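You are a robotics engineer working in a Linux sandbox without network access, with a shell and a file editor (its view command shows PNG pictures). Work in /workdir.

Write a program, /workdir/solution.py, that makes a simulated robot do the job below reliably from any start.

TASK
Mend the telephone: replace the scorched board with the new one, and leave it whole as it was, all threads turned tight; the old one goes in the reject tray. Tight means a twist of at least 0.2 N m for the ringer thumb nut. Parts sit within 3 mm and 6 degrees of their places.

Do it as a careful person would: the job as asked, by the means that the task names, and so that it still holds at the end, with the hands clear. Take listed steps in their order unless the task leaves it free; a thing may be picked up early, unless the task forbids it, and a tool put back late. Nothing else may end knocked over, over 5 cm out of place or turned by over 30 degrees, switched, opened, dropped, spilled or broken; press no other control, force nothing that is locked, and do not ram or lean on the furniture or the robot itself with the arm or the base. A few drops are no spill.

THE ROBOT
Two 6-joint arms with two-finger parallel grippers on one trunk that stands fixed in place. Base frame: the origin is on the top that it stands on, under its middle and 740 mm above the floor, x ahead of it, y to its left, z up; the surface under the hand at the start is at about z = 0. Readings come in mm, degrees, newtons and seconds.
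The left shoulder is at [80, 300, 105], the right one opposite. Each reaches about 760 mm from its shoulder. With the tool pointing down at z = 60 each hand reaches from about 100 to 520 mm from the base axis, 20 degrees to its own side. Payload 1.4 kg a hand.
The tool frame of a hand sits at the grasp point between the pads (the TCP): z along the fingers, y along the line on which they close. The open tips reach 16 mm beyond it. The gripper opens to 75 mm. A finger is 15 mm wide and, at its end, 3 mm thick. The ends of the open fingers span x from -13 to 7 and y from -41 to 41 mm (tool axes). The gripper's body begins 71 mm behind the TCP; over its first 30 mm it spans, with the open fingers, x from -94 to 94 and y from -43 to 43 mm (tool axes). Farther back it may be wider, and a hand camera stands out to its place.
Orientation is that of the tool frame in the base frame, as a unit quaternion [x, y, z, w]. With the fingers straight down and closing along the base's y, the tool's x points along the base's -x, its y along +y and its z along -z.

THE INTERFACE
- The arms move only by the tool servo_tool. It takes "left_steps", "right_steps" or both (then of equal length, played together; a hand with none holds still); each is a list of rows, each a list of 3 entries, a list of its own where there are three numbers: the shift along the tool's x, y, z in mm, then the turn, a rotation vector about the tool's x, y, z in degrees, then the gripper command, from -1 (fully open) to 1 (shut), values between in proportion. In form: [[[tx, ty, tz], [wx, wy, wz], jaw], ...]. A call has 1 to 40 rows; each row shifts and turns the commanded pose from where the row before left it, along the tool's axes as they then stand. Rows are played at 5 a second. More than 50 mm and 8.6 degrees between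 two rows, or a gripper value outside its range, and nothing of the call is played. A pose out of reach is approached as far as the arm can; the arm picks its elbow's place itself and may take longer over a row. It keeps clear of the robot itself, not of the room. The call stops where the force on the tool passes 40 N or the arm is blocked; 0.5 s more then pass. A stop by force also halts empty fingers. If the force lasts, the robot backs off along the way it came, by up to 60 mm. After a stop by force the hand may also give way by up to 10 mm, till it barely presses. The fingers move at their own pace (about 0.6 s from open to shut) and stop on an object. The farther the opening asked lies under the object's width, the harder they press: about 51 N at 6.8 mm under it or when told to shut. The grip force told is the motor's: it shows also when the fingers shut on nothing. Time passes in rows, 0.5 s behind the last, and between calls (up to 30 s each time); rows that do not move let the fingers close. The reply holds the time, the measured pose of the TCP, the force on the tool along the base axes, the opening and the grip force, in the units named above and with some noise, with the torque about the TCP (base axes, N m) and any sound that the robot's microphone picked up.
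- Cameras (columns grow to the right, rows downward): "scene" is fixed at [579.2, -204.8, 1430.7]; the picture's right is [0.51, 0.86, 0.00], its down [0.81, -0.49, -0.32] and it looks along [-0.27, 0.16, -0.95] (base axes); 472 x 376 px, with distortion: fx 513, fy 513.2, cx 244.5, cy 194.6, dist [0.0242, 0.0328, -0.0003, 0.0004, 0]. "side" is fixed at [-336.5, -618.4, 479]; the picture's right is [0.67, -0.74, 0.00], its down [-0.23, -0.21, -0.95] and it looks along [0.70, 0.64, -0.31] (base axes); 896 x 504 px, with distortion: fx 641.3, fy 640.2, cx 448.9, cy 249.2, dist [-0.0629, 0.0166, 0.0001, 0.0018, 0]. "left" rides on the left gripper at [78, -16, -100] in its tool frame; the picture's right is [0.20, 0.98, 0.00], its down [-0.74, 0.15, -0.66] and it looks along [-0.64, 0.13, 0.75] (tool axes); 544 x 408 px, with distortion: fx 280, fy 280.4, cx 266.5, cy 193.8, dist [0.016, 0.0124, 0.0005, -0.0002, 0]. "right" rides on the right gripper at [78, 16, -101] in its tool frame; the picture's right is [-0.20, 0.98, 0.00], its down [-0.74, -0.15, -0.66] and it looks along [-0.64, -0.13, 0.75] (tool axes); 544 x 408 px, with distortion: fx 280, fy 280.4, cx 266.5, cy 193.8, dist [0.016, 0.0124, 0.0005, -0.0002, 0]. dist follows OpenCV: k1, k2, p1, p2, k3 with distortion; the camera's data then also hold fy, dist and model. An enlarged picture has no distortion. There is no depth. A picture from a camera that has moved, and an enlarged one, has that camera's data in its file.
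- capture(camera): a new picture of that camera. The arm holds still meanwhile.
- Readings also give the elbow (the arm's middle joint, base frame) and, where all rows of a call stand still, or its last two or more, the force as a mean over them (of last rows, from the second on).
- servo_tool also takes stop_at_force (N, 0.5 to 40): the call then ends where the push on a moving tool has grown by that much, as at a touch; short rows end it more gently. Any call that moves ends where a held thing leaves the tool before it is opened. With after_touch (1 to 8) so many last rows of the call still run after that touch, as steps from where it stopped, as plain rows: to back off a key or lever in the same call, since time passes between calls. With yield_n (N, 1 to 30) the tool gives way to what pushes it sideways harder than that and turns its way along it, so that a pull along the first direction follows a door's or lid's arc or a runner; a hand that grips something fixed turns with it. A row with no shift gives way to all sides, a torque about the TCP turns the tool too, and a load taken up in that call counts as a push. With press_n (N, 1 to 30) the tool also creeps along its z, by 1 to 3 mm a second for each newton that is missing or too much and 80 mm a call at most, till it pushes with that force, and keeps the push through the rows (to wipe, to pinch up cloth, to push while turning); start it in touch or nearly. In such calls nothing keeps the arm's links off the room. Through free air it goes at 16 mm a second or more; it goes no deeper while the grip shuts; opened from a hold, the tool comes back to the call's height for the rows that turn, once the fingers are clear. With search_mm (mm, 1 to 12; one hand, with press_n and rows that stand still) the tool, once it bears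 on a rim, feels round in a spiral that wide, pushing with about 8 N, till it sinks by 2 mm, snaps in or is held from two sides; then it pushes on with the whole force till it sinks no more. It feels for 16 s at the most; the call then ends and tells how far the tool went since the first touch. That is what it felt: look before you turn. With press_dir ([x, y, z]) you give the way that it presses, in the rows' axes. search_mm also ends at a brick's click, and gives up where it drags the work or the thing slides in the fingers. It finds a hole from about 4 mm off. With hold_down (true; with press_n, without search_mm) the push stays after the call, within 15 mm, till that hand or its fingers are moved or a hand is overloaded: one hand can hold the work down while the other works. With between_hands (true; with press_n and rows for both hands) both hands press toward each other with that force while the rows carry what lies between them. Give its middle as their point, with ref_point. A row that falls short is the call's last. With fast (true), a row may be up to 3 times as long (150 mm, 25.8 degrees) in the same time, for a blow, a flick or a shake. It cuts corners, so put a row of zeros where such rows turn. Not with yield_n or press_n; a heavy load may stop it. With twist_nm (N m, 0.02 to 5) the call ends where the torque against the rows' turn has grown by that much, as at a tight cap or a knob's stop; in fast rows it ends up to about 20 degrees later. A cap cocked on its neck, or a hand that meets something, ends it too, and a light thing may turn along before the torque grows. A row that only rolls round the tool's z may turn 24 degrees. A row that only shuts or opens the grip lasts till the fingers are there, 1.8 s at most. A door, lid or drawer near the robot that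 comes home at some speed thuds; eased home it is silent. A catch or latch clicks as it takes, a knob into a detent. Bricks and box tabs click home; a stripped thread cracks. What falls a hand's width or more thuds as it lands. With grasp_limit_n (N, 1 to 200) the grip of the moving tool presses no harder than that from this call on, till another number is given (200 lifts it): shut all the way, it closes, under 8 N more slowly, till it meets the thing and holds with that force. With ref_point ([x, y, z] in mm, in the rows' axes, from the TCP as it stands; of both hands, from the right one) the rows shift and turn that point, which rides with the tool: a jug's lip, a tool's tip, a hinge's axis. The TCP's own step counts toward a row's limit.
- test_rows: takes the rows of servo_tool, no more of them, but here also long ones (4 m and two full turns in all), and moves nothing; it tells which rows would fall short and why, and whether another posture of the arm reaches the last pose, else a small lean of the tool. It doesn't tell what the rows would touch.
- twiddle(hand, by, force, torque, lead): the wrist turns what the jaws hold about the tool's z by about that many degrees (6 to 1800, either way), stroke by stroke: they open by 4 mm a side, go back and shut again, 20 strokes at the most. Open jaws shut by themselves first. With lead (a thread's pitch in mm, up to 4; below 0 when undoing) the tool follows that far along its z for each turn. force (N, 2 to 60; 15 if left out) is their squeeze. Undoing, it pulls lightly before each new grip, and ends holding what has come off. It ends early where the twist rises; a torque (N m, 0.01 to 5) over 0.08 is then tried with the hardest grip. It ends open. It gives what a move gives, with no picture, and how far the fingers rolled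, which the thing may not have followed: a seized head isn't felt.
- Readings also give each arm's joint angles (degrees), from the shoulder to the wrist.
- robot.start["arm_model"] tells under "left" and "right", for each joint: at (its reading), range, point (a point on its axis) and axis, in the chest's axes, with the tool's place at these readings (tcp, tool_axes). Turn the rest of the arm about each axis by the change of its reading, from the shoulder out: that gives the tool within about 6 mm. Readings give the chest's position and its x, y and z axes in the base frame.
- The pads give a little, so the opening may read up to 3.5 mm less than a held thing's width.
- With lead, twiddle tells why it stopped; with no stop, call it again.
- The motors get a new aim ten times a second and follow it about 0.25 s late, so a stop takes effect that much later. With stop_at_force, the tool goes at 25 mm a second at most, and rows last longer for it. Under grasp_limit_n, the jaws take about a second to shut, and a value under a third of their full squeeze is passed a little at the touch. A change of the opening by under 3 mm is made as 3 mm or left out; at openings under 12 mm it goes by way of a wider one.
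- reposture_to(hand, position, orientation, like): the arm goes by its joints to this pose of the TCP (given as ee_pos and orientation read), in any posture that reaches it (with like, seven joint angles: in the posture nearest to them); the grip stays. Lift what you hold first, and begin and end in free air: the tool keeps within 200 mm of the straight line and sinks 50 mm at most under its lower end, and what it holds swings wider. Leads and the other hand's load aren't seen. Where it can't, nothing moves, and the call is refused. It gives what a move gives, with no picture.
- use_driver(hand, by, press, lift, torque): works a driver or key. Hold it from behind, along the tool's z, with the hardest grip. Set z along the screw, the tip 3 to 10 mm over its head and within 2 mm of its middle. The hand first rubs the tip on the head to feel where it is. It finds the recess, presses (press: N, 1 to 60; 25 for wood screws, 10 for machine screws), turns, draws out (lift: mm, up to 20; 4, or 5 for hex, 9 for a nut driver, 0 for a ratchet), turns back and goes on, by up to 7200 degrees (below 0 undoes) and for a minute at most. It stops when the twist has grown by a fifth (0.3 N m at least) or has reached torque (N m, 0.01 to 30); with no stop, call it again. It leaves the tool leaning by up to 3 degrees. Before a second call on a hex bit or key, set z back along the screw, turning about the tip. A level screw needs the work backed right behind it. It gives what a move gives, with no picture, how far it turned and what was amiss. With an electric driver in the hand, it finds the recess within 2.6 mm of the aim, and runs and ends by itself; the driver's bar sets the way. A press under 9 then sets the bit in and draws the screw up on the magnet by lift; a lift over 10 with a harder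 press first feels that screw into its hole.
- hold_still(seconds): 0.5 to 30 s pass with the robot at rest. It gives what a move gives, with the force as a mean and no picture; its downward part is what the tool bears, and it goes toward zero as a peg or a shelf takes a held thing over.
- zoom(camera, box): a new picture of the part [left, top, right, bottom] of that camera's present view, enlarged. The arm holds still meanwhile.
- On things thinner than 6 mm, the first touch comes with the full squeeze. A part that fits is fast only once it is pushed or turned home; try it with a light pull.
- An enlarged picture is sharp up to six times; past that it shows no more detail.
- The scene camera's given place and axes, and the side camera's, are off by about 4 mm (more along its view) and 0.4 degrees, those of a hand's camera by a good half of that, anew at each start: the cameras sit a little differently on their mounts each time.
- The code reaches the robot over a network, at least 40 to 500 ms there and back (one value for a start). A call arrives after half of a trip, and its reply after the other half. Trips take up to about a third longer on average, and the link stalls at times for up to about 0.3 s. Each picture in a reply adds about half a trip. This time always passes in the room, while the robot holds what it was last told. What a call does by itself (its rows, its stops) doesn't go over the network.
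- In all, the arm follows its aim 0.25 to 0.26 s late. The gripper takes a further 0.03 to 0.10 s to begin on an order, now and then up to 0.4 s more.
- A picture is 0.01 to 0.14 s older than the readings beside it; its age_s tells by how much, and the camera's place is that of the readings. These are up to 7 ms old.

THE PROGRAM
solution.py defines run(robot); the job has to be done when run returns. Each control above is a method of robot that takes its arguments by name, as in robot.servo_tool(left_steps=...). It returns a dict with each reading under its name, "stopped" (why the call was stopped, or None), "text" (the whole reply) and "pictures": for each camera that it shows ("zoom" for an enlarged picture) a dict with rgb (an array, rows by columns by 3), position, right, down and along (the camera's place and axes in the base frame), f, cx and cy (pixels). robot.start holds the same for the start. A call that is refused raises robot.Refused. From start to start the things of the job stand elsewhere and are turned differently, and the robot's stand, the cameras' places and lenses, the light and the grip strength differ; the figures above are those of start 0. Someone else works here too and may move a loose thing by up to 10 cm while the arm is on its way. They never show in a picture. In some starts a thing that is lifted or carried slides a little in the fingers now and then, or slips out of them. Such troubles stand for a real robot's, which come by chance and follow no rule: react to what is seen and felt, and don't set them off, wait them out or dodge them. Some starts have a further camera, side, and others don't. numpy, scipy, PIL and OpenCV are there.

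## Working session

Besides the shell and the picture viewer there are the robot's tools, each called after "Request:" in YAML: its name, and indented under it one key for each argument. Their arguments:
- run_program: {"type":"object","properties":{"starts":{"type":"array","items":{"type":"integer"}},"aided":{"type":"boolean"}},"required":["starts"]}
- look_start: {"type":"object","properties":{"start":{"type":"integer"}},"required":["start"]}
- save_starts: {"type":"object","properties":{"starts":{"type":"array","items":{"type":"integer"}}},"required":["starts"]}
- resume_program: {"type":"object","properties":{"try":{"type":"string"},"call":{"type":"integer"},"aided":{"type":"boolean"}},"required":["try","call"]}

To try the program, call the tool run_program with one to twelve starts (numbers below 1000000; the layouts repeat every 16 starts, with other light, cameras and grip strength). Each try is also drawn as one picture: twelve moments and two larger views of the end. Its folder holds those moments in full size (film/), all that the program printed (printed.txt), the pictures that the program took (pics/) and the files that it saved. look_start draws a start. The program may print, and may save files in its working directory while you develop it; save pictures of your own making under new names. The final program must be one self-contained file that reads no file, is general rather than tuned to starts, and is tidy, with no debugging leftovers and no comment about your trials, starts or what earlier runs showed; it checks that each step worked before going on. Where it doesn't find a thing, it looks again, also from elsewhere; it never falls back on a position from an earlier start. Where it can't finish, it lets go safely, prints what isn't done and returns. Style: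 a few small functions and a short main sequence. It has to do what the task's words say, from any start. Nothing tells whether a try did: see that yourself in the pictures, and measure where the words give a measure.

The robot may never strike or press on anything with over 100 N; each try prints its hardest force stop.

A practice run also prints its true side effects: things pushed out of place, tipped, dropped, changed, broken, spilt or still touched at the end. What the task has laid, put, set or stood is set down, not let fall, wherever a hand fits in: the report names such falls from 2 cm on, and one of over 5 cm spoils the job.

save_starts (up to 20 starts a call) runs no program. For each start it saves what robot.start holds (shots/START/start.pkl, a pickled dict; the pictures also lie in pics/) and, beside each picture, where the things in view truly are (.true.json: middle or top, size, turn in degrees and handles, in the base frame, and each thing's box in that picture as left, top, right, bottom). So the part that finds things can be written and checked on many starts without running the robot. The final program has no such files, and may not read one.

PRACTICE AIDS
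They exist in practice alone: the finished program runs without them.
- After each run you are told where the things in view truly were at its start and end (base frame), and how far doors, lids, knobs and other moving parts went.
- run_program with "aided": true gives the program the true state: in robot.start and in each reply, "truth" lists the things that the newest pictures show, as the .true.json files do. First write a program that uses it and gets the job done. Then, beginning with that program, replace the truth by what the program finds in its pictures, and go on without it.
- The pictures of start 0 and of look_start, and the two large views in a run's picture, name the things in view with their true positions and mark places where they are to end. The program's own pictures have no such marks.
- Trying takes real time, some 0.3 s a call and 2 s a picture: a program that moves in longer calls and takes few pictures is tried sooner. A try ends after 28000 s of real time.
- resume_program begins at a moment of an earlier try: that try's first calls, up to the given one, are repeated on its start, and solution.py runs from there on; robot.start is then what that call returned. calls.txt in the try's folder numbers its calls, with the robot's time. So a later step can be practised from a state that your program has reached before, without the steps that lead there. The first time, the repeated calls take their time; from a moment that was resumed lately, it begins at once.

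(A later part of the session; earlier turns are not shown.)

```bash
cd /workdir && cat dev/p5_plan.py dev/wrap.py
```

```text
# ---------------------------------------------------------------- choosing grips, places and ways

PAD = np.array([-3, 0, 10])
BOARD_GRIPS = [((0, 7.8, 13), heading, 27.7 if heading % 180 else 21.5, 44) for heading in (0, 90, 180, 270)]
NUT_HEAD, NUT_WIDTH, NUT_WIDE = (0, 0, 30), 23.5, 44
NUT_GRIPS = [(NUT_HEAD, heading, NUT_WIDTH, NUT_WIDE) for heading in range(0, 360, 60)]
# Where the pads touch, the hand's heading, the thing's width there, and how wide the jaws open for it.
GRIPS = {"handset": [((0, 0, 34), heading, 34.4, 52) for heading in (0, 180)],
         "housing": [((0, 52, 72), heading, 21.3, 32) for heading in (0, 180)],
         "keypad": [((0, 0, 17), heading, 55.2, 72) for heading in (90, 270)],
         "ringer": [((x, 0, 11), heading, 41, 54) for x in (-22.4, 22.4) for heading in (0, 180)],
         "scorched board": BOARD_GRIPS, "new board": BOARD_GRIPS, "left nut": NUT_GRIPS, "right nut": NUT_GRIPS}
TAKEN_OFF = ("handset", "housing", "keypad", *NUTS, "ringer", "scorched board")
BULKY_FIRST = ("scorched board", "new board", "housing", "handset", "keypad", "ringer", *NUTS)
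LEAST_LIFT, NEAR, STEEP, STEEPEST = {"handset": 47, "housing": 58, "keypad": 42}, 18, 30, 48
Grip, Move = namedtuple("Grip", "arm hand width wide tilt"), namedtuple("Move", "cost grip goal")
Sweep = namedtuple("Sweep", "cost low high arm tilt")


def hand_at(point, heading, tilt):
    return tool(point, heading, tilt) @ frame(-PAD)


def grips(bench, name, steepest):
    """All ways to hold a thing, with the hand's pose in the thing's frame."""
    fallen = name in bench.poses and lean_of(bench.poses[name]) > 30
    tilts = range(0, 1 + (steepest if "board" in name or fallen else STEEP), 6)
    for arm, tilt, (point, heading, width, wide) in product(bench.arms, tilts, GRIPS[name]):
        between_cradles = frame((7 - 0.33 * tilt if name == "housing" else 0, 0, 0))
        yield Grip(arm, hand_at(point, heading, tilt) @ between_cradles, width, wide, tilt)


def hover(arm, name, M, hand):
    """The hand's pose over its grip on a thing, or a stack of them: well up or, where reach is short, just clear and leaning outward."""
    best, point = raised(M, np.maximum(73 - M[..., 2, 3], 58)) @ hand, (M @ hand)[..., :3, 3]
    outward = frame(point, np.degrees(np.arctan2(point[..., 1] - arm.foot[1, 3], point[..., 0] - arm.foot[0, 3])))
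    for lean in (0, 2, 4, 6, 8):
        short = leeway(arm.posture(best)) < 6
        if short.any():
            leaning = outward @ spin(1, -lean) @ inv(outward) @ M
            lift = M[..., 2, 3] + LEAST_LIFT.get(name, 32) - put(leaning, SHAPES[name].hull)[..., 2].min(-1)
            best = np.where(short[..., None, None], raised(leaning, lift) @ hand, best)
    return best


def effort(bench, name, grip, poses, among=()):
    """How awkward it is to have a thing at each of these poses and to lift it from there; inf where it can't be done."""
    arm, cost, but = grip.arm, np.full(len(poses), np.inf), (name, "pad", *among)
    low, near, clear = (arm.posture(raised(poses, lift) @ grip.hand) for lift in (0, NEAR, LEAST_LIFT.get(name, 32)))
    high = arm.posture(hover(arm, name, poses, grip.hand))
    can = leeway(np.array([low, near, high])).min(0) > 3
    if can.any():
        room = np.minimum(bench.room(arm, low[can], None, but, -99), bench.room(arm, high[can], (name, inv(grip.hand)), but, -99))
        spare, reach = leeway(np.array([low[can], clear[can]])).min(0), norm(poses[can, :2, 3] - arm.foot[:2, 3], axis=1)
        cost[can] = np.clip(14 - spare, 0, 20) / 4 + np.maximum(30 - room, 0) / 10 + reach / 400 + (grip.tilt / 25) ** 2
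        cost[can] += np.where(room > 6, 0, np.inf)
    return cost


def choose_sweep(bench, name, arm, tilt):
    """The best run of headings, in the telephone's frame, for turning a nut with this arm and tilt."""
    headings, sweeps = np.arange(0, 720, 10), [Sweep(np.inf, 0, 0, arm, tilt)]
    hands = bench.seat(name) @ spin(2, headings) @ hand_at(NUT_HEAD, 0, tilt)
    q = arm.posture(hands)
    spare = np.minimum(leeway(q), leeway(arm.posture(raised(hands, NEAR))))
    can = spare > 5
    if can.any():
        can[can] = bench.room(arm, q[can], None, (*bench.seated, name, "pad"), -99) > 8
    for run in (slice(first, first + count) for first, count in product(range(36), (19, 16, 13, 10, 7))):
        if can[run].all():
            sway, roll = abs(np.diff(q[run, :3], axis=0)).mean(), abs(q[run, 5].mean())
            sweeps.append(Sweep(80 / len(q[run]) + 2 * sway + max(14 - spare[run].min(), 0) / 4 + roll / 100, *headings[run][[0, -1]], arm, tilt))
    return min(sweeps)


def usable(bench, name, steepest):
    """The grips in which a thing can be had now, each with its effort; that of a nut includes the turning."""
    holder = bench.holder(name)
    if holder:
        return [(0, holder.grip._replace(hand=inv(holder.in_hand)))]
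    ways = [(effort(bench, name, grip, bench.poses[name][None], bench.pile(name))[0], grip) for grip in grips(bench, name, steepest)]
    if name in NUTS and lean_of(bench.poses[name]) < 30:
        turning = {way: choose_sweep(bench, name, *way).cost for way in {(grip.arm, grip.tilt) for _, grip in ways}}
        ways = [(cost + turning[grip.arm, grip.tilt], grip) for cost, grip in ways]
    return [way for way in ways if way[0] < np.inf]


def alike(name, M):
    """The poses in which a thing looks the same as at this one."""
    return M @ spin(2, np.arange(0, 360, 30 if name in NUTS else 360))


def goals_of(bench, name):
    """The poses in which a thing may end, and the things among which it then lies."""
    if name == "scorched board":
        return np.array([bench.poses["tray"] @ frame((0, 0, 4), yaw) for yaw in (0, 180, -12, 12, 168, 192)]), ["tray"]
    return alike(name, bench.seat(name)), bench.seated


def choose_grip(bench, name, goals, among=(), steepest=STEEP):
    """The easiest way to bring a thing to one of the goals in one grip."""
    best = Move(np.inf, None, None)
    for now, grip in usable(bench, name, steepest):
        if now < best.cost:
            cost = now + effort(bench, name, grip, goals, among)
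            if cost.min() < best.cost:
                best = Move(cost.min(), grip, goals[cost.argmin()])
    return best


def free_room(bench, name, poses):
    """How far a thing on the table at each of these poses is from the nearest cell that isn't free."""
    free = bench.headroom > SHAPES[name].high[2]
    for other, M in bench.poses.items():
        if other != name and other != "leaflet":
            free &= ~cells(other, M, 0)
    room = cv2.distanceTransform(free.astype(np.uint8), cv2.DIST_L2, 5) * CELL - CELL / 2
    return sample(room, (put(poses, SHAPES[name].hull) - GRID[0, 0])[..., 1::-1] / CELL).min(1)


def choose_spot(bench, name, whim):
    """The easiest way to put a thing down on the table so that it can be brought to its goal from there."""
    near = GRID[(bench.headroom > 0) & (norm(GRID - bench.poses["base"][:3, 3], axis=2) < 700)]
    poses = frame(bench.chance.choice(near, 30000) + bench.chance.uniform(-5, 5, (30000, 3)) * (1, 1, 0), bench.chance.uniform(0, 360, 30000))
    room = free_room(bench, name, poses)
    cost = np.maximum(25 + 0.4 * SHAPES[name].high[2] - room, 0) / 12 + norm(poses[:, :3, 3] - bench.poses["base"][:3, 3], axis=1) / 300
    poses, cost = poses[room > 12][:600], cost[room > 12][:600]
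    bringers = usable(bench, name, STEEPEST)
    takers = [(effort(bench, name, grip, *goals_of(bench, name)).min(), grip) for grip in grips(bench, name, STEEP)]
    there, back = (np.array([first + effort(bench, name, grip, poses) for first, grip in ways if first < np.inf]) for ways in (bringers, takers))
    cost = cost + there.min(0, initial=np.inf) + back.min(0, initial=np.inf) + whim * bench.chance.random(len(poses))
    if not np.isfinite(cost).any():
        return Move(np.inf, None, None)
    return Move(cost.min(), bringers[there[:, cost.argmin()].argmin()][1], poses[cost.argmin()])


def headroom_left(bench, name, move):
    """How tall a thing may be in each cell if this move is to stay possible."""
    headroom, arm = np.where(cells(name, move.goal, 0), 0, bench.headroom), move.grip.arm
    for M in (bench.poses.get(name, move.goal), move.goal):
        for *centre, radius in arm.balls(arm.posture(M @ move.grip.hand))[ARM_BALLS:]:
            under = norm(GRID[..., :2] - centre[:2], axis=2) < radius
            headroom[under] = np.minimum(headroom[under], centre[2] - radius - 10)
    return headroom


def needs_regrip(bench, name):
    """Whether a thing has to be put down on the way to its goal; a nut can be started only from a true grip."""
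    holder = bench.holder(name)
    if name in NUTS and holder:
        return holder.grip.tilt > STEEP or has_moved(inv(holder.in_hand), holder.grip.hand, 4.5, 6)
    return choose_grip(bench, name, *goals_of(bench, name)).cost > (12 if "board" in name else 99)


def draft(bench, names, whim):
    """A place on the table for each of these things that needs one, or None. A board needs one if no single grip will do."""
    then, places = copy(bench), {}
    for name in sorted(names, key=BULKY_FIRST.index):
        gone = set(names[:names.index(name)])
        then.poses = {**{n: M for n, M in bench.poses.items() if n not in gone}, **{n: M for n, M in places.items() if n in gone}}
        then.seated = bench.seated - gone
        if "board" not in name or needs_regrip(then, name):
            move = choose_spot(then, name, whim)
            if not move.grip:
                return None
            if name != "new board":
                then.headroom = headroom_left(then, name, move)
            places[name], then.poses[name], then.seated = move.goal, move.goal, then.seated - {name}
        if "board" in name and not bench.holder(name):
            then.headroom = headroom_left(then, name, choose_grip(then, name, *goals_of(then, name)))
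    return places


def plan_places(bench, first):
    """Share out the table among this thing and those that have yet to be taken off the telephone."""
    names = [first] + [name for name in TAKEN_OFF if name != first and {name, "scorched board"} <= bench.seated]
    for whim in (0, 2, 4, 6, 8, 10):
        places = draft(bench, names, whim)
        if places is not None:
            bench.places = places
            return
    raise Trouble("there is no room on the table")


def way_aside(bench, name):
    """The move that takes a thing to its place on the table, with the places shared out anew if that one won't do."""
    for anew in (False, True):
        if anew:
            plan_places(bench, name)
        if name in bench.places and free_room(bench, name, bench.places[name][None])[0] > 4:
            move = choose_grip(bench, name, alike(name, bench.places[name]), steepest=STEEPEST)
            if move.grip:
                return move
    raise Trouble(f"there is no place for the {name}")


def find_way(bench, arm, goal):
    """Postures that lead to the goal clear of everything: straight there, or by others tried from both ends."""
    start, load = arm.goal, arm.cargo()
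    ends = np.array([start, goal])
    at_ends = bench.room(arm, ends, load)

    def clear(a, b):
        q = finely([a, b], 3)
        needed = np.minimum(18, (at_ends - 3 + 0.6 * abs(q[:, None, :4] - ends[:, :4]).max(2)).min(1))
        return (bench.room(arm, q, load) > needed).all()

    def extended(ways, via):
        nearest = sorted(ways[1:], key=lambda way: norm(way[-1] - via))[:2]
        return next((way + [via] for way in ways[:1] + nearest if clear(way[-1], via)), None)

    if clear(start, goal):
        return [goal]
    vias = start + bench.chance.uniform(-0.1, 1.1, (1500, 6)) * (goal - start)
    vias[:, 1:4] += bench.chance.uniform(0, 1, (1500, 1)) * (HOME - vias)[:, 1:4]
    vias += bench.chance.normal(0, 12, vias.shape)
    vias = vias[leeway(vias) > 3]
    vias = vias[bench.room(arm, vias, load) > 20]
    trees = [[start]], [[goal]]
    for via in vias[np.argsort(norm(vias[:, None] - ends, axis=2).sum(1))]:
        out, back = (extended(ways, via) for ways in trees)
        if out and back:
            return out[1:] + back[-2::-1]
        for ways, way in zip(trees, (out, back)):
            ways += [way] if way else []
    raise Trouble(f"there is no clear way for the {arm.side} arm")


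def go_home(bench, arm):
    if abs(arm.q - arm.home).max() > 3:
        arm.follow(find_way(bench, arm, arm.home))


def travel(bench, arm, goal):
    """Bring an arm to a posture, the other one having made room."""
    go_home(bench, bench.arms[arm is bench.arms[0]])
    if leeway(goal) < 0:
        raise Trouble("the place is out of reach")
    arm.follow(find_way(bench, arm, goal), 25 if arm.held else 35)


def viewpoints(bench, arm, point, near, far):
    """Postures, well clear of everything, in which the hand's camera has this point in view beyond the fingers."""
    q = bench.chance.uniform((-40, -35, 40, 30, -25, -100), (40, 50, 140, 84, 25, 100), (40000, 6))
    q[:, 0] += np.degrees(np.arctan2(*(point - arm.foot[:3, 3])[1::-1]))
    hands = arm.pose(q)
    x, y, depth = put(inv(hands @ arm.mount), point).T
    q = q[(abs(x) < 0.45 * depth) & (abs(y + 0.32 * depth) < 0.2 * depth) & (depth > near) & (depth < far) & (hands[:, 2, 2] < -0.75) & (leeway(q) > 3)]
    q = q[:400]
    return q[bench.room(arm, q, arm.cargo()) > 40] if len(q) else q


"""dev wrapper: logging, drawings, state pickles, resume"""
import os,sys,time,pickle,json,traceback; os.environ['OMP_NUM_THREADS']='1'
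sys.path.insert(0,'/workdir/dev')
from dv import *
from PIL import Image
class G: n=0; t=0; log=None; truth={}; k=0; bench=None; recs=[]; moves=[]; depth=0
def L(*a): print(f'{G.n:4d} {G.t:5.0f} '+' '*G.depth,*a,file=G.log,flush=True)
def r1(x): return np.round(np.asarray(x,float),1).tolist()
SKIP=('head pan','left_','right_','chest','time','stops so','stopped','truth')
class Proxy:
    def __init__(s,robot): s.robot=robot; s.start=robot.start; s.Refused=robot.Refused
    def __getattr__(s,name):
        f=getattr(s.robot,name)
        def call(**k):
            r=f(**k); G.n+=1; G.t=r.get('time',G.t); G.last=r
            if r.get('truth'): G.truth=truths(r['truth'])
            if name=='servo_tool':
                extra=[l for l in r['text'].split('\n') if l and not l.startswith(SKIP) and 'joints allow' not in l]
                if r['stopped'] or extra: L('  !',(r['stopped'] or '')[:150],[e[:150] for e in extra])
            return r
        return call
def hook(name,after=None,show=True):
    f=getattr(prog,name)
    def g(*a,**k):
        if show: L(name,*[x for x in a if isinstance(x,(str,int,float))],*[f'{x.arm.side} tilt{x.tilt}' for x in a if isinstance(x,Grip)])
        G.depth+=1
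        try: r=f(*a,**k)
        finally: G.depth-=1
        if after: after(r,*a,**k)
        return r
    setattr(prog,name,g)
def save(view,items,tag,rec):
    G.k+=1; name=f'v{G.n:04d}_{tag.replace(" ","")}'
    Image.fromarray(draw(view,items,1.5)).save('dbg/'+name+'.jpg',quality=85)
    pickle.dump((cv2.imencode('.png',view.rgb)[1],np.packbits(view.clear),view.pose,view.f,view.centre,rec),open('dbg/'+name+'.pkl','wb'))
def vs_truth(name,M):
    T=G.truth.get('nut' if name in NUTS else name)
    if not T: return ''
    N,tilt=min(T,key=lambda t:norm(t[0][:3,3]-M[:3,3])); return f'T{r1(change(N,M)[[0,1,2,5]])} {tilt}'
def install():
    fit0,scan0=prog.fit,prog.support
    def fit_(*a,**k): r=fit0(*a,**k); G.fits.append(r[2]); return r
    def scan_(*a,**k):
        r=scan0(*a,**k)
        if a[2][1] is not None: G.scans.append(r)
        return r
    G.fits,G.scans=[],[]; prog.fit,prog.support=fit_,scan_
    look0=prog.look
    def look(bench,arm,name,view=None,*aa,**kk):
        view=view or arm.view(); root=bench.root(name); before=bench.footing(name); G.fits,G.scans=[],[]; P0=arm.pose(); V0=copy(view)
        rec=dict(root=root,poses=dict(bench.poses),pile=bench.pile(name),hand=P0,opening=arm.opening,held=arm.held,in_hand=arm.in_hand)
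        try: M=look0(bench,arm,name,view,*aa,**kk)
        except Trouble:
            L('LOST',root,q(G.fits),q(G.scans)); save(view,[(joined(bench.pile(name)),before)]+prog.around(bench,arm,bench.pile(name)),'lost_'+root,rec); raise
        R=M@inv(bench.pile(name)[name]); back=P0@inv(arm.pose()); rec['found']=back@R
        L('look',root,[round(G.fits[-1],2)],r1(G.scans),'moved',r1(change(before,R)),'arm',r1(change(P0,arm.pose())[:3]),vs_truth(root,R@bench.pile(name)[root]))
        save(V0,[(s,back@N) for s,N in [(joined(bench.pile(name)),R),arm.fingers()]+([(SHAPES[arm.held],arm.load())] if arm.held else [])],root,rec)
        return M
    prog.look=look
    held0=prog.see_held
    def see_held(bench,arm,view):
        G.fits=[]; before=arm.in_hand; rec=dict(held=arm.held,in_hand=before,hand=arm.pose(),opening=arm.opening)
        try: held0(bench,arm,view)
        finally:
            L('held',arm.held,q(G.fits),'slid',r1(change(inv(before),inv(arm.in_hand))),'o',arm.opening,vs_truth(arm.held,arm.load()) if arm.held else '')
            if arm.held: save(view,[(SHAPES[arm.held],arm.load()),arm.fingers()],'held_'+arm.held,rec)
    prog.see_held=see_held
    play0=Arm.play
    def play(arm,postures,free,**k):
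        r=play0(arm,postures,free,**k); G.moves.append((G.n,arm.side,joints(inv(arm.foot)@arm.aim),arm.q,arm.force,arm.torque,arm.held,arm.push,free,r,arm.droop,arm.skew)); return r
    Arm.play=play
    settle0=Arm.settle
    def settle(arm,M,*a,**k):
        n=G.n; settle0(arm,M,*a,**k); L('settle',G.n-n,r1(change(M,arm.pose())))
    Arm.settle=settle
    open0=Arm.open_to
    def open_to(arm,w):
        P=arm.pose(); open0(arm,w); L('jaws',w,'->',arm.opening,r1(change(P,arm.pose())[:3]))
    Arm.open_to=open_to
    press0=Arm.press
    def press(arm,f):
        P=arm.pose(); press0(arm,f)
        if f: L('press',f,r1(arm.pose()[:3,3]-P[:3,3]),'F',arm.force)
    Arm.press=press
    ff0=Arm.find_fingers
    def ff(arm):
        m=arm.mount; G.fits=[]; ff0(arm); L('fingers',arm.side,q(G.fits),r1(change(m,arm.mount)))
    Arm.find_fingers=ff
    for n in ('reach_for','lift','set_down','carry','lower_onto_base','plan_places','unscrew','start_nut','withdraw','line_up','back_off','find_again','approach','inspect','leave','take_hold','train'): hook(n)
    prog.print=lambda *a:(L('PRINT',*a),print(*a))
    hook('identify',lambda r,view,pile,near,rad,others:(L('identify',round(r[0],2),r1([*r[1][:3,3],yaw_of(r[1]),lean_of(r[1])])),save(view,[(joined(pile),r[1])],'ident',dict(pile=pile,near=near,found=r[1]))),False)
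    hook('sight',lambda r,*a,**k:G.sights.append(r),False); G.sights=[]
    hook('find_vantage',lambda r,*a,**k:(L('sights',len(G.sights),r1(np.percentile(G.sights,[50,100])),round(sight(a[0],a[1],a[1].q,a[2],k.get('alone',False)))),G.sights.clear()),False)
    for n in ('touch_down','misfit','nut_height'): hook(n,lambda r,*a,n=n,**k:L(n,r1(r)),False)
    hook('stroke',lambda r,bench,name,sw,last,**k:L('stroke to',last,'at',round(yaw_of(inv(bench.poses['base'])@sw.arm.pose())+180),'F',*G.moves[-2][4:6],'off',r1(put(inv(bench.poses[name])@sw.arm.pose(),PAD))),False)
    hook('survey',lambda r,b:L({n:r1([*M[:2,3],yaw_of(M)]) for n,M in b.poses.items() if n not in SEATS or n=='new board'},b.walls))
    att=prog.attempt
    def attempt(bench,step,name):
        if G.depth: return att(bench,step,name)
        k=[i for i,s in enumerate(prog.STEPS) if s[1]==name and s[0].__name__==step.__name__][0]
        dump(bench,f'state{k}.pkl',k); L('==== STEP',k,step.__name__,name,'real',round(time.time()-G.t0),'cpu',round(time.process_time()))
        if k>=G.stop: raise SystemExit
        return att(bench,step,name)
    prog.attempt=attempt
def dump(bench,f,k):
    r=bench.robot; bench.robot=None
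    for a in bench.arms: a.robot=None
    pickle.dump((bench,k,G.n),open(f,'wb')); bench.robot=r
    for a in bench.arms: a.robot=r
def q(v): return ([round(max(v),2),len(v)] if len(v)>4 else np.round(v,2).tolist())
def run(robot,resume=None,stop=99):
    os.makedirs('dbg',exist_ok=True); G.log=open('log.txt','w'); G.t0=time.time(); G.stop=stop; install(); p=Proxy(robot)
    if resume:
        bench,k,G.n=pickle.load(open(resume,'rb')); bench.robot=p
        for a in bench.arms: a.robot=p
        prog.Bench=lambda r:bench; prog.survey=lambda b:setattr(prog,'Bench',Bench); keep=prog.attempt
        def attempt(b,step,name):
            if G.depth or [i for i,s in enumerate(prog.STEPS) if s[1]==name and s[0].__name__==step.__name__][0]>=k: keep(b,step,name)
        prog.attempt=attempt
    try: prog.run(p); L('DONE')
    except SystemExit: L('STOPPED')
    except Exception: L('EXC',"".join(l for l in traceback.format_exc().splitlines(True) if "prog.py" in l or not l.startswith(" "))[-700:])
    finally: pickle.dump(G.moves,open('moves.pkl','wb')); L('real',round(time.time()-G.t0),'cpu',round(time.process_time()),'MB',__import__('resource').getrusage(0).ru_maxrss//1000)
```

```bash
cd /workdir && cat dev/p1_vision.py dev/p2_models.py
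```

```text
"""Mend the telephone: take it apart, swap the scorched board for the new one, and put it together again.

Things are found by matching solid models to pictures: roughly in the scene camera, exactly in a hand's camera.
Every close look also corrects the model of that arm, whose readings are some millimetres and degrees off.
Poses are 4x4 matrices in the base frame; lengths are in mm and angles in degrees.
"""
from collections import namedtuple
from copy import copy
from itertools import product

import cv2
import numpy as np
from numpy.linalg import inv, norm
from scipy.spatial import ConvexHull
from scipy.spatial.transform import Rotation


class Trouble(Exception):
    """A step did not work."""


class Lost(Trouble):
    """A thing is not where it was thought to be."""

    def __init__(self, name):
        super().__init__(f"the {name} is not to be seen")
        self.name = name


# ---------------------------------------------------------------- poses

def spin(axis, angle):
    """The turn, or a stack of turns, about a coordinate axis."""
    c, s = np.cos(np.radians(angle)), np.sin(np.radians(angle))
    i, j = (axis + 1) % 3, (axis + 2) % 3
    M = np.zeros(np.shape(angle) + (4, 4))
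    M[..., axis, axis] = M[..., 3, 3] = 1
    M[..., i, i], M[..., j, j], M[..., j, i], M[..., i, j] = c, c, s, -s
    return M


def frame(point=(0, 0, 0), yaw=0.0):
    M = spin(2, yaw + np.zeros(np.shape(point)[:-1]))
    M[..., :3, 3] = point
    return M


def tool(point, heading, tilt):
    """A hand pointing down, its camera on the side away from the heading, its tips leaning toward the heading."""
    return frame(point, heading) @ spin(1, 180 - tilt)


def raised(M, height):
    return frame(np.multiply.outer(height, (0, 0, 1.0))) @ M


def motion(x):
    """The pose for a shift and a rotation vector."""
    M = frame(x[:3])
    M[:3, :3] = cv2.Rodrigues(np.radians(np.array(x[3:], float)))[0]
    return M


def change(A, B):
    """The shift and rotation vector from pose A to pose B, along A's axes."""
    M = inv(A) @ B
    return np.r_[M[:3, 3], Rotation.from_matrix(M[:3, :3]).as_rotvec(degrees=True)]


def nudged(M, x):
    """A pose shifted, and turned about its own origin, along the base axes."""
    return frame(M[:3, 3]) @ motion(x) @ frame(-M[:3, 3]) @ M


def nudge_between(A, B):
    return change(frame(A[:3, 3]), B @ inv(A) @ frame(A[:3, 3]))


def has_moved(before, after, mm, degrees):
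    way = change(before, after)
    return norm(way[:3]) > mm or norm(way[3:]) > degrees


def is_at(M, wanted, mm):
    """Whether a pose is within so much of the wanted one over the table, with more play in height."""
    return norm((M - wanted)[:3, 3] * (1, 1, 0.4)) < mm and not has_moved(M, wanted, np.inf, 0.4 + mm / 2)


def put(M, points):
    return np.asarray(points, float) @ np.swapaxes(M[..., :3, :3], -1, -2) + (M[..., None, :3, 3] if np.ndim(points) > 1 else M[..., :3, 3])


def yaw_of(M):
    return np.degrees(np.arctan2(M[1, 0], M[0, 0]))


def lean_of(M):
    return np.degrees(np.arccos(np.clip(M[2, 2], -1, 1)))


def level(M, height):
    return frame((M[0, 3], M[1, 3], height), yaw_of(M))


def spread(mm, degrees, about=None):
    """Covariance of a pose that may be off by so much along the axes of the pose about, and round its origin."""
    lever = np.eye(6)
    if about is not None:
        lever[:3, :3] = lever[3:, 3:] = about[:3, :3]
        lever[:3, 3:] = np.radians(np.cross(about[:3, 3], about[:3, :3].T).T)
    return lever @ np.diag(np.r_[np.broadcast_to(mm, 3), np.broadcast_to(degrees, 3)] ** 2.0) @ lever.T


# ---------------------------------------------------------------- matching models to pictures

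TABLE_COLOUR = (120, 155, 190)
OPPONENT = np.array([[0.2, 0.2, 0.2], [1, -1, 0], [0.5, 0.5, -1]], np.float32).T
NO_EDGES, OUTLINE, CREASES, WINDOW = range(4)


def tone(rgb):
    """Brightness, red against green and yellow against blue; other light only adds a constant to each."""
    return np.log(np.asarray(rgb, np.float32) + 20) @ OPPONENT


class View:
    """A picture without distortion, with the camera's pose and a mask of where it shows the room."""

    def __init__(self, picture, pose=None):
        self.f, self.centre, self.rgb = picture["f"], np.array([picture["cx"], picture["cy"]]), picture["rgb"]
        self.clear = np.pad(np.ones(np.subtract(self.rgb.shape[:2], 6), np.uint8), 3)
        if "dist" in picture:
            lens = [np.array([[self.f, 0, picture["cx"]], [0, fy, picture["cy"]], [0, 0, 1]]) for fy in (picture["fy"], self.f)]
            maps = cv2.initUndistortRectifyMap(lens[0], np.array(picture["dist"], float), None, lens[1], self.clear.shape[::-1], cv2.CV_32FC1)
            self.rgb = cv2.remap(self.rgb, *maps, cv2.INTER_CUBIC, borderMode=cv2.BORDER_REPLICATE)
            self.clear &= cv2.remap(self.clear, *maps, cv2.INTER_NEAREST)
        self.pose, self.lit = pose, self.clear.copy()
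        if pose is None:
            self.pose = frame(picture["position"])
            self.pose[:3, :3] = Rotation.from_matrix(np.c_[picture["right"], picture["down"], picture["along"]]).as_matrix()

    def pixels(self, points):
        P = put(inv(self.pose), points)
        return (self.f * P[..., :2] / np.maximum(P[..., 2:], 5) + self.centre).astype(np.float32)

    def region(self, points, margin):
        """The mask of the convex body with these corners."""
        hull, mask = cv2.convexHull(self.pixels(points).round().astype(np.int32)), np.zeros_like(self.clear)
        depth = max(put(inv(self.pose), points.mean(0))[2], 50)
        return cv2.polylines(cv2.fillConvexPoly(mask, hull, 1), [hull], True, 1, max(1, int(2 * margin * self.f / depth)))

    def cover(self, points, margin):
        self.clear &= 1 - self.region(points, margin)

    def shows(self, uv):
        return sample(self.clear, uv, cv2.INTER_NEAREST) > 0


def sample(image, uv, how=cv2.INTER_LINEAR):
    grid = np.asarray(uv, np.float32).reshape(-1, uv.shape[-2], 2)
    return cv2.remap(image, grid, None, how).reshape(uv.shape[:-1] + image.shape[2:])


class Shape:
    """A rigid thing made of convex solids, each given as (corners, colour, which of its edges show)."""

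    def __init__(self, solids):
        self.solids, self.tones = solids, tone([colour for _, colour, _ in solids])
        self.points, self.windows = np.vstack([corners for corners, _, _ in solids]), np.array([kind == WINDOW for *_, kind in solids])
        self.low, self.high = self.points.min(0), self.points.max(0)
        steps = [np.linspace(a, b, int((b - a) / 45) + 2) for a, b in zip(self.low, self.high)]
        self.hull = np.array(list(product(steps[0], steps[1], steps[2][[0, -1]])))
        planes, edges = [], []
        for k, (corners, _, kind) in enumerate(solids):
            hull = ConvexHull(corners)
            normals, ends = hull.equations[:, :3], corners[hull.simplices]
            planes.append(hull.equations[np.unique(hull.equations.round(3), axis=0, return_index=True)[1]])
            for c, beside in enumerate(hull.neighbors.T):
                cos = (normals * normals[beside]).sum(1)
                rows = np.c_[ends[:, c - 1], ends[:, c - 2], normals, normals[beside], (cos < 0.6) & (kind == CREASES), np.full(len(cos), k)]
                edges.append(rows[(beside > np.arange(len(cos))) & (cos < 0.9999) & (kind != NO_EDGES)])
        self.planes, self.edges = np.vstack(planes).astype(np.float32), np.vstack(edges)
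        self.first = np.cumsum([0] + [len(p) for p in planes[:-1]])

    def cast(self, eye, points):
        """At what share of the way from the eye to each point each solid is met; inf where it is missed."""
        rate = (points - eye).astype(np.float32) @ self.planes[:, :3].T
        rate[rate == 0] = 1e-9
        share = -(self.planes @ np.r_[eye, 1]).astype(np.float32) / rate
        near = np.maximum.reduceat(np.where(rate < 0, share, -np.inf), self.first, 1)
        far = np.minimum.reduceat(np.where(rate > 0, share, np.inf), self.first, 1)
        return np.where((near < far) & (near > 0), near, np.inf)


def in_sight(view, points, others):
    """Which points no other thing hides; others holds (shape, pose)."""
    free = np.ones(len(points), bool)
    for shape, M in others:
        met = shape.cast(put(inv(M), view.pose[:3, 3]), put(inv(M), points[free]))
        free[free] = (met.min(1) > 0.997) | shape.windows[met.argmin(1)]
    return free


def outline(view, shape, M, others):
    """Points along the edges of a thing that show in the view, and the edges' directions, in the thing's frame."""
    eye = put(inv(M), view.pose[:3, 3])
    E = shape.edges
    front = [((eye - E[:, :3]) * E[:, k:k + 3]).sum(1) > 0 for k in (6, 9)]
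    E = E[(front[0] != front[1]) | (front[0] & (E[:, 12] > 0))]
    along, middle = E[:, 3:6] - E[:, :3], (E[:, :3] + E[:, 3:6]) / 2 - eye
    count = np.minimum(norm(np.cross(along, middle), axis=1) / norm(middle, axis=1) ** 2 * view.f / 4, 400)
    total = np.r_[0, np.cumsum(count)]
    at = np.arange(0.5, max(total[-1], 1))
    k = np.minimum(np.searchsorted(total, at), len(E)) - 1
    P = E[k, :3] + along[k] * ((at - total[k]) / count[k])[:, None]
    keep = view.shows(view.pixels(put(M, P)))
    P, k = P[keep], k[keep]
    met = shape.cast(eye, P)
    met[np.arange(len(P)), E[k, 13].astype(int)] = np.inf
    keep = (met.min(1) > 1 - 0.4 / norm(P - eye, axis=1)) & in_sight(view, put(M, P), others)
    return P[keep], along[k[keep]] / norm(along[k[keep]], axis=1)[:, None]


def contrast(view, shape, M, P, along):
    """Across each edge point: 1 where it goes from very dark to light, -1 where the other way, else 0."""
    eye = put(inv(M), view.pose[:3, 3])
    across = np.cross(along, P - eye)
    met = np.array([shape.cast(eye, P + side * 0.2 * across / norm(across, axis=1)[:, None]) for side in (-1, 1)])
    before, after = np.where(np.isfinite(met.min(2)), shape.tones[met.argmin(2), 0], tone(TABLE_COLOUR)[0])
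    return np.sign(after - before) * (abs(after - before) > 0.5)


def edge_peaks(view, soft, uv, normals, signs, reach):
    """Strength and offset of the picture's edges along a search line through each point."""
    k = np.arange(-reach - 2, reach + 3)
    line = uv[:, None] + k[:, None] * normals[:, None]
    beside = 1.2 * normals[:, None, ::-1] * (1, -1)
    left, middle, right = (sample(soft, line + side * beside) for side in (-1, 0, 1))
    mean = (left + middle + right) / 3
    rise = mean[:, 2:] - mean[:, :-2]
    slope = norm(rise, axis=2) * (rise.sum(2) * signs[:, None] >= 0)
    before, here, after = slope[:, :-2], slope[:, 1:-1], slope[:, 2:]
    peak = (here > before) & (here >= after) & view.shows(line[:, 2:-2])
    strength = np.maximum(here - norm(left - right, axis=2)[:, 2:-2] / 1.2, 0) / (mean[:, 2:-2].mean(2) + 40) * peak
    return strength / (strength + 0.15), k[2:-2] + peak * 0.5 * (before - after) / np.minimum(before + after - 2 * here, -1e-6)


def fit(view, shape, expected, cov, others=(), start=None, reaches=(12, 6, 3)):
    """Move a thing's model onto the picture's edges. Gives the pose, its covariance and how well the edges agree."""
    soft = cv2.GaussianBlur(view.rgb.astype(np.float32), (0, 0), 0.7)
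    M, prior = expected if start is None else start, inv(cov)
    for reach in reaches:
        P, along = outline(view, shape, M, others)
        if len(P) < 20:
            return expected, cov, 0.0
        uv, seen = view.pixels(put(M, P)), inv(view.pose) @ M
        normals = (view.pixels(put(M, P + 0.3 * along)) - uv)[:, ::-1] * (1, -1)
        normals /= norm(normals, axis=1)[:, None] + 1e-9
        strength, offset = edge_peaks(view, soft, uv, normals, contrast(view, shape, M, P, along), reach)
        C = put(seen, P)
        pull = (np.c_[normals, -(normals * C[:, :2]).sum(1) / C[:, 2]] * view.f / C[:, 2:]) @ seen[:3, :3]
        J, x, off = np.c_[pull, np.radians(np.cross(P, pull))], np.zeros(6), change(expected, M)
        for sigma in np.geomspace(reach * 0.7, max(reach * 0.25, 0.8), 6):
            votes = strength * np.exp(-0.5 * ((offset - (J @ x)[:, None]) / sigma) ** 2)
            weight, wanted = votes.max(1), offset[np.arange(len(P)), votes.argmax(1)]
            H = (J.T * weight) @ J / 4 + prior
            x = np.linalg.solve(H, J.T @ (weight * wanted) / 4 - prior @ off)
        M = M @ motion(x)
    return M, inv(H), float(weight.mean())


def best_fit(view, shape, expected, cov, others, starts):
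    return max((fit(view, shape, expected, cov, others, start, (5, 3, 3)) for start in starts), key=lambda match: match[2])


def speckles(view, shape, M, others, count):
    """Points in sight on a thing and on the table round it, with the tones that they should have."""
    eye, rim = put(inv(M), view.pose[:3, 3]), np.r_[np.full(2, 8 + 0.06 * norm(shape.high - shape.low)), 0]
    P = np.random.default_rng(0).uniform(shape.low - rim, shape.high + rim, (count, 3))
    met = shape.cast(eye, P)
    on = np.isfinite(met.min(1))
    P = put(M, eye + (P - eye) * np.where(on, met.min(1), -eye[2] / np.minimum(P[:, 2] - eye[2], -1))[:, None])
    keep = in_sight(view, P, others)
    return P[keep], np.where(on[:, None], shape.tones[met.argmin(1)], tone(TABLE_COLOUR))[keep]


def scan(view, shape, M, radius, turns, step, others=(), count=400):
    """The best match by colour among poses shifted over the table and turned. Gives its score (1 at best) and pose."""
    grid = np.arange(-(radius // step), radius // step + 1) * step
    shifts = np.stack(np.meshgrid(grid, grid, 0), -1).reshape(-1, 3)
    shifts = shifts[norm(shifts, axis=1) <= radius]
    lens = np.array([[view.f, 0, view.centre[0]], [0, view.f, view.centre[1]], [0, 0, 1]]) @ view.pose[:3, :3].T
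    tones = cv2.GaussianBlur(tone(view.rgb), (0, 0), max(0.8, 0.4 * step * view.f / norm(M[:3, 3] - view.pose[:3, 3])))
    layers = np.dstack([tones, (tones ** 2).sum(2), np.ones_like(view.clear)]) * view.clear[..., None]
    best = (0.0, M)
    for turned in M @ spin(2, np.array(turns, float)):
        P, wanted = speckles(view, shape, turned, others, count)
        if len(P) < 30:
            continue
        u, v, depth = np.float32(lens @ shifts.T)[:, :, None] + np.float32(lens @ (P - view.pose[:3, 3]).T)[:, None]
        depth = np.maximum(depth, 5)
        seen = cv2.remap(layers, u / depth, v / depth, cv2.INTER_NEAREST)
        sums = np.c_[wanted, (wanted ** 2).sum(1), np.ones(len(P), np.float32)].T @ seen
        n, mean_seen, mean_wanted = sums[:, 4, 4] + 1e-3, sums[:, 4, :3], sums[:, :3, 4]
        common = np.trace(sums[:, :3, :3], axis1=1, axis2=2) - (mean_seen * mean_wanted).sum(1) / n
        each = sums[:, 4, 3] + sums[:, 3, 4] - (mean_seen ** 2 + mean_wanted ** 2).sum(1) / n
        score = 2 * common / (each + 0.01) * np.minimum(n / len(P) / 0.4, 1)
        if score.max() > best[0]:
            best = (float(score.max()), frame(shifts[score.argmax()]) @ turned)
    return best


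def support(view, shape, match, others):
    """How strongly a picture speaks for a match, by the edges, their number and the colours; over 1 it can be trusted."""
    M, _, edges = match
    colour = scan(view, shape, M, 0, [0], 2, others)[0]
    return (edges > 0.22) * (edges - 0.1) * len(outline(view, shape, M, others)[0]) ** 0.5 * (0.3 + colour) / 1.3
# ---------------------------------------------------------------- the things
# Each has its origin in the middle of its underside. The telephone's x runs along the handset, its y to the rear.

CREAM, DARK, STEEL, WHITE = (190, 175, 135), (50, 50, 54), (160, 160, 165), (205, 203, 198)


def rect(width, depth, z, x=0, y=0, corner=0):
    sx, sy = np.array([1, -1, -1, 1]), np.array([1, 1, -1, -1])
    return np.vstack([np.c_[x + sx * (width / 2 - corner * (1 - np.cos(a))), y + sy * (depth / 2 - corner * (1 - np.sin(a))), np.full(4, z)]
                      for a in np.linspace(0, np.pi / 2, 4 if corner else 1)])


def box(width, depth, low, high, x=0, y=0, corner=0):
    return np.vstack([rect(width, depth, z, x, y, corner) for z in (low, high)])


def lathe(profile, x=0, y=0, sides=20):
    a = np.arange(sides) * 2 * np.pi / sides
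    return np.vstack([np.c_[x + r * np.cos(a), y + r * np.sin(a), np.full(sides, z)] for r, z in profile])


def base_solids():
    solids = [(box(156, 216, 0, 11.5, corner=10), DARK, NO_EDGES), (box(156, 216, 11.5, 12, corner=10), DARK, OUTLINE),
              (np.vstack([rect(148.4, 208.4, 12, corner=5), rect(146, 206, 16, corner=5)]), STEEL, OUTLINE)]
    for x, y in product((-52, 52), (-50, 62)):
        solids += [(lathe([(6.9, 16), (6.9, 18)], x, y, 16), STEEL, CREASES), (lathe([(3, 18), (3, 30), (1.8, 32)], x, y, 12), STEEL, OUTLINE)]
    return solids


def board_solids(transformer):
    solids = [(box(124, 160, 0, 2), (45, 110, 55)), (box(27.7, 21.5, 2, 23.7, 0, 7.8), transformer),
              (lathe([(5, 2), (5, 11.9)], 48, 12.7, 12), DARK), (box(17.7, 7, 2, 4.6, 47, -13.8), DARK)]
    solids += [(lathe([(5, 2), (5, 11.5)], -48, y, 12), (30, 55, 120)) for y in (-1.3, 16.7)]
    solids += [(lathe([(7, 2), (7, 2.1)], x, y, 16), WHITE) for x in (-52, 52) for y in (-55, 57)]
    return [(corners, colour, OUTLINE) for corners, colour in solids]


def ringer_solids():
    bells = [(lathe([(20, 5), (20.5, 13.3), (17.4, 19.9), (4, 23)], x), (165, 130, 45), OUTLINE) for x in (-22.4, 22.4)]
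    coil = lathe([(4.9, -10.6), (4.9, 10.6)], 8, -17, 12)[:, ::-1]
    return [(box(122, 44, 0, 3), STEEL, OUTLINE), (coil, (160, 75, 35), OUTLINE)] + bells


def nut_solids():
    return [(lathe([(12, 25), (12, 35)]), DARK, OUTLINE), (lathe([(6.7, 0), (6.7, 25)]), DARK, OUTLINE),
            (lathe([(3.1, 34.9), (3.1, 35.1)], sides=12), (10, 10, 10), OUTLINE)]


def keypad_solids():
    face = frame((0, 0, 31.1)) @ spin(0, 12)
    keys = [(put(face, box(11.7, 11.7, 0, 4.3, 17 * i, 17.3 * j - 0.3)), WHITE, OUTLINE) for i in (-1, 0, 1) for j in (-1.5, -0.5, 0.5, 1.5)]
    return [(np.vstack([rect(55.2, 72.4, 0), put(face, rect(55.2, 74, 0))]), DARK, OUTLINE), (box(122, 21, 0, 2.6), STEEL, OUTLINE)] + keys


def housing_solids():
    def roof(corners):
        return corners + np.outer(np.minimum(54.8, 51 + 0.214 * corners[:, 1]), (0, 0, 1))

    eaves = np.vstack([rect(156, 216, -4.3, corner=9), rect(156, 0, -4.3, y=18), rect(147, 207, 0, corner=6), rect(147, 0, 0, y=18)])
    solids = [(np.vstack([rect(156, 216, 0, corner=9), roof(eaves)]), CREAM, OUTLINE), (roof(box(59.2, 77.2, 0, 0.2, y=-50.2)), (75, 80, 90), WINDOW),
              (roof(box(50, 10.7, 0, 0.2, y=2)), WHITE, OUTLINE), (box(72, 21.3, 54.8, 81.2, y=52), CREAM, CREASES)]
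    for x in (-36.1, 36.1):
        solids.append((np.vstack([rect(13.3, 66.4, 54.8, x, 52), rect(13.3, 54.7, 84, x, 52)]), CREAM, CREASES))
        solids += [(np.vstack([rect(13.3, 7.7, 84, x, 52 + s * 23.5), rect(13.3, 3.7, 99, x, 52 + s * 25)]), CREAM, CREASES) for s in (-1, 1)]
    return solids


def handset_solids():
    ring = lathe([(1, 0)], sides=16)
    ring = np.sign(ring) * abs(ring) ** 0.6
    handle = np.vstack([np.c_[np.full(16, x), 17.2 * ring[:, 0], (top + 26 + (top - 26) * ring[:, 1]) / 2]
                        for x, top in ((-74, 44.4), (-45, 47.5), (45, 47.5), (74, 44.4))])
    return [(handle, CREAM, OUTLINE)] + [(lathe([(28, 0), (28, 11), (25.8, 26.5), (16, 38.9)], x, sides=24), CREAM, OUTLINE) for x in (-79, 79)]


def finger_solids(opening):
    """The fingers' tips and shanks in the tool frame."""
    sections = [(15, -6.2, 3.9, 2.6), (-8.3, -24.6, 2.8, 9.1), (-64, -66, 8, 31)]
    rings = [np.array([(x, opening / 2 + y, z) for x, y in ((front, 0), (back, 0), (back, thick), (front, min(thick, 8)))])
             for z, front, back, thick in sections]
    return [(np.vstack(rings[k:k + 2]) * (1, side, 1), DARK, OUTLINE) for k in (0, 1) for side in (-1, 1)]


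SHEET = frame((0, -96, 0)) @ spin(0, -28)
NUTS = ("left nut", "right nut")
SHAPES = {name: Shape(solids) for name, solids in {
    "base": base_solids(), "scorched board": board_solids((40, 36, 34)) + [(lathe([(34, 2), (34, 2.1)], 0, 5, 12), (55, 48, 42), NO_EDGES)],
    "new board": board_solids((190, 145, 30)), "ringer": ringer_solids(), "left nut": nut_solids(), "right nut": nut_solids(),
    "keypad": keypad_solids(), "housing": housing_solids(), "handset": handset_solids(),
    "pad": [(box(140, 180, 0, 8, corner=4), (185, 115, 130), OUTLINE)], "tray": [(box(180, 220, 0, 32, corner=12), (170, 45, 40), OUTLINE)],
    "leaflet": [(put(SHEET, box(420, 3, 0, 300)), (200, 198, 188), OUTLINE)]}.items()}
SEATS = {"scorched board": (0, 5, 18), "new board": (0, 5, 18), "ringer": (0, 62, 20), "left nut": (-52, 62, 23), "right nut": (52, 62, 23),
         "keypad": (0, -50, 20), "housing": (0, 0, 12), "handset": (0, 52, 71)}


def joined(parts):
    """One shape from several things, given as {name: pose in the new shape's frame}."""
    return Shape([(put(M, corners), colour, kind) for name, M in parts.items() for corners, colour, kind in SHAPES[name].solids])
```

```bash
cd /workdir && cat dev/lg.sh; sh dev/lg.sh 034_start1 0 110 | cut -c1-170 | head -90
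```

```text
#!/bin/sh
# lg.sh run from to : brief log
awk -v a=${2:-0} -v b=${3:-99999} '$1+0>=a && $1+0<=b || $1+0==0' /workdir/runs/$1/log.txt | grep -v "head pan" | grep -v "${4:-jaws\|press\|settle}" | sed 's/, / /g; s/  */ /g; s/-0\.0/0/g; s/\b0\.0\b/0/g' | cut -c1-170
 0 0 survey
 9 21 {'tray': [301.8 -452.5 89.6] 'pad': [340.4 232.2 -96.4] 'new board': [340.5 232.2 -95.7] 'base': [271.7 -192.4 -58.5] 'leaflet': [537.6 -113.2 -87.1]} [680. 420.]
 9 21 ==== STEP 0 bring_near new board real 24 cpu 5
 9 21 plan_places new board
 9 21 reach_for new board left tilt0
 9 21 train new board
 10 21 fingers left [0.59] [-4.2 2.3 4.4 -0.1 -0.1 0]
 12 40 look new board [0.71] [1.7 6.9] moved [-0.1 0 -0.1 0 0 0.7] arm [-5.0 -4.3 6.1] T[0.7 10.6 -0.1 -0.1] 0
 14 46 look new board [0.64] [1.5 6.9] moved [0.7 -1.6 0.1 0 -0.1 -0.1] arm [9.8 6.9 1.7] T[1.4 9.0 0.1 -0.2] 0
 16 51 look new board [0.66] [6.2 6.4] moved [-0.2 0.1 0 0 0 -0.2] arm [-0.9 2.2 0] T[1.3 9.1 0 -0.3] 0
 17 56 sights 116 [86.5 133.6] 96
 18 56 look new board [0.62] [6.3 6.3] moved [-0.3 0 -0.1 0 0 0.2] arm [0.3 -0.5 -0.2] T[1.0 9.1 -0.1 -0.1] 0
 20 58 look new board [0.62] [6.4 6.4] moved [0.1 0.2 0.1 0 0 0] arm [0.3 0.1 0.1] T[1.0 9.3 0.1 -0.1] 0
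 22 62 look new board [0.58] [6.3 6.3] moved [0.3 -0.3 0 0 0 -0.2] arm [-0.1 0.3 0] T[1.3 9.0 0 -0.3] 0
 25 66 look new board [0.59] [6.3 6.3] moved [0.4 -0.4 -0.1 0 0 -0.1] arm [0 0.1 -0.1] T[1.7 8.6 -0.1 -0.4] 0
 25 66 lift
 28 72 held new board [0.58] slid [0 0 0 0 0 0] o 27.4 T[1.8 7.9 1.6 -0.2] 0
 28 72 carry
 29 76 set_down
 30 76 held new board [0.59] slid [0 0.1 0 0.1 0 0] o 27.4 T[3.5 3.7 2.9 0.1] 1
 32 81 touch_down 1.1
 34 84 withdraw new board
 37 89 look new board [0.63] [6.9 6.9] moved [-0.8 0.7 0.1 0 0 0.3] arm [0.1 0.4 1.6] T[2.5 4.7 0.1 0.4] 0
 37 89 ==== STEP 1 put_aside handset real 113 cpu 21
 37 89 reach_for handset right tilt0
 37 89 train base
 38 89 fingers right [0.69] [-1.2 1.1 -0.7 0 0 0]
 41 96 look base [0.51] [0 5.8] moved [0.9 0.6 -0.9 -0.1 0 0] arm [-5.2 4.0 -1.8] T[7.0 5.8 -0.9 -0.5] 0
 43 102 look base [0.5] [7.1 7.2] moved [-0.7 0.1 -0.1 0 0 0] arm [-1.0 1.3 -2.4] T[6.3 5.9 -0.1 -0.6] 0
 45 107 look base [0.58] [0 4.3] moved [0.3 0.8 -0.3 0.1 0 0] arm [7.9 3.5 0.3] T[6.6 6.7 -0.3 -0.5] 0
 46 116 sights 64 [173.3 240.5] 185
 47 116 look base [0.54] [9.0 9.1] moved [-0.2 -0.2 -0.2 0 0 0] arm [1.9 -0.1 -1.0] T[6.4 6.5 -0.2 -0.6] 0
 49 120 look base [0.54] [9.1 9.0] moved [0 0 -0.3 0 0 0] arm [0.1 0 -0.3] T[6.5 6.5 -0.3 -0.6] 0
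 51 123 look base [0.54] [9.0 9.2] moved [-0.3 -0.1 0.3 0 0 0.1] arm [0.3 0 0.3] T[6.2 6.4 0.3 -0.5] 0
 54 128 look base [0.55] [8.6 8.5] moved [0 -0.1 -0.1 0 0 0.1] arm [0 0 -0.1] T[6.2 6.3 -0.1 -0.4] 0
 54 128 lift
 58 136 held handset [0.4] slid [-0.2 0 0 0.3 0 0.1] o 33.6 T[6.4 9.9 3.7 -0.3] 8
 58 136 carry
 60 148 set_down
 61 148 held handset [0.4] slid [0.1 -0.1 -0.1 0.3 0.2 0.2] o 33.6 T[12.9 -8.9 11.8 0.1] 3
 63 153 touch_down 7.5
 63 153 PRINT handset: something is in the way of the handset
 63 153 back_off
 64 154 back_off
 66 159 carry
 67 160 set_down
 68 160 held handset [0.4] slid [-0.2 0 -0.1 0.2 0.8 0] o 33.6 T[12.3 -10.7 9.3 -0.2] 2
 70 165 touch_down 7.5
 70 165 PRINT handset: something is in the way of the handset
 70 165 back_off
 71 167 back_off
 73 171 carry
 74 173 set_down
 75 173 held handset [0.41] slid [-0.1 0 0 0.1 0.4 0] o 33.6 T[13.3 -10.3 9.2 -0.5] 2
 77 178 touch_down 8.1
 77 178 PRINT handset: something is in the way of the handset
 77 178 back_off
 78 179 back_off
 80 184 carry
 81 186 set_down
 82 186 held handset [0.42] slid [-0.4 0 0 0 0.9 0] o 33.6 T[12.7 -10.0 10.2 -0.5] 3
 84 190 touch_down 7.7
 84 190 PRINT handset: something is in the way of the handset
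 84 190 back_off
 85 192 back_off
 87 196 carry
 88 198 set_down
 89 198 held handset [0.42] slid [0 0 0 0.1 0.4 0] o 33.6 T[12.3 -9.8 9.5 -0.3] 3
 91 203 touch_down 7.7
 91 203 PRINT handset: something is in the way of the handset
 91 203 back_off
 92 204 back_off
 94 208 carry
 95 210 set_down
 96 210 held handset [0.44] slid [-0.2 0 0 0 0.7 0] o 33.6 T[13.6 -9.8 9.4 -0.1] 2
 98 215 touch_down 8.0
 98 215 PRINT handset: something is in the way of the handset
 98 215 PRINT gave up on the handset; not done: put aside (handset) put aside (housing) put aside (keypad) put aside (left nut) put aside (right nut) put aside (ringer) r
 98 215 leave
 98 215 back_off
 99 216 carry
 100 219 set_down
 101 219 held handset [0.45] slid [-0.1 0 0 -0.1 0.6 -0.1] o 33.6 T[13.4 -9.1 9.5 -0.6] 3
 103 224 touch_down 8.0
 103 224 PRINT handset: something is in the way of the handset
 103 224 back_off
 104 225 back_off
 106 229 carry
 107 231 set_down
 108 231 held handset [0.44] slid [-0.4 0 0 -0.1 1.1 0] o 33.6 T[12.5 -10.7 10.6 -0.4] 2
```

```bash
cd /workdir && grep -n "STEP\|PRINT" runs/034_start5/log.txt | cut -c1-150
```

```text
3:   9    19  ==== STEP 0 bring_near new board real 26 cpu 4
29:  38    78  ==== STEP 1 put_aside handset real 106 cpu 15
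50:  62   124  ==== STEP 2 put_aside housing real 180 cpu 23
73:  87   173  ==== STEP 3 put_aside keypad real 254 cpu 30
94: 108   211  ==== STEP 4 put_aside left nut real 382 cpu 38
215: 236   490  ==== STEP 5 put_aside right nut real 759 cpu 61
335: 358   762  ==== STEP 6 put_aside ringer real 1111 cpu 84
356: 380   798  ==== STEP 7 reject scorched board real 1145 cpu 89
380: 403   839  ==== STEP 8 put_back new board real 1185 cpu 94
420: 441   891  ==== STEP 9 put_back ringer real 1232 cpu 99
464: 494   951  ==== STEP 10 screw_on left nut real 1287 cpu 105
471: 500   961  PRINT left nut: the left nut is not to be seen
480: 509   977  PRINT left nut: there is no room on the table
484: 512   992  PRINT left nut: there is no room on the table
488: 514  1002  PRINT left nut: there is no room on the table
492: 516  1013  PRINT left nut: there is no room on the table
496: 518  1023  PRINT left nut: there is no room on the table
497: 518  1023  PRINT gave up on the left nut; not done: screw on (left nut), screw on (right nut), put back (keypad), put back (housing), put back (h
```

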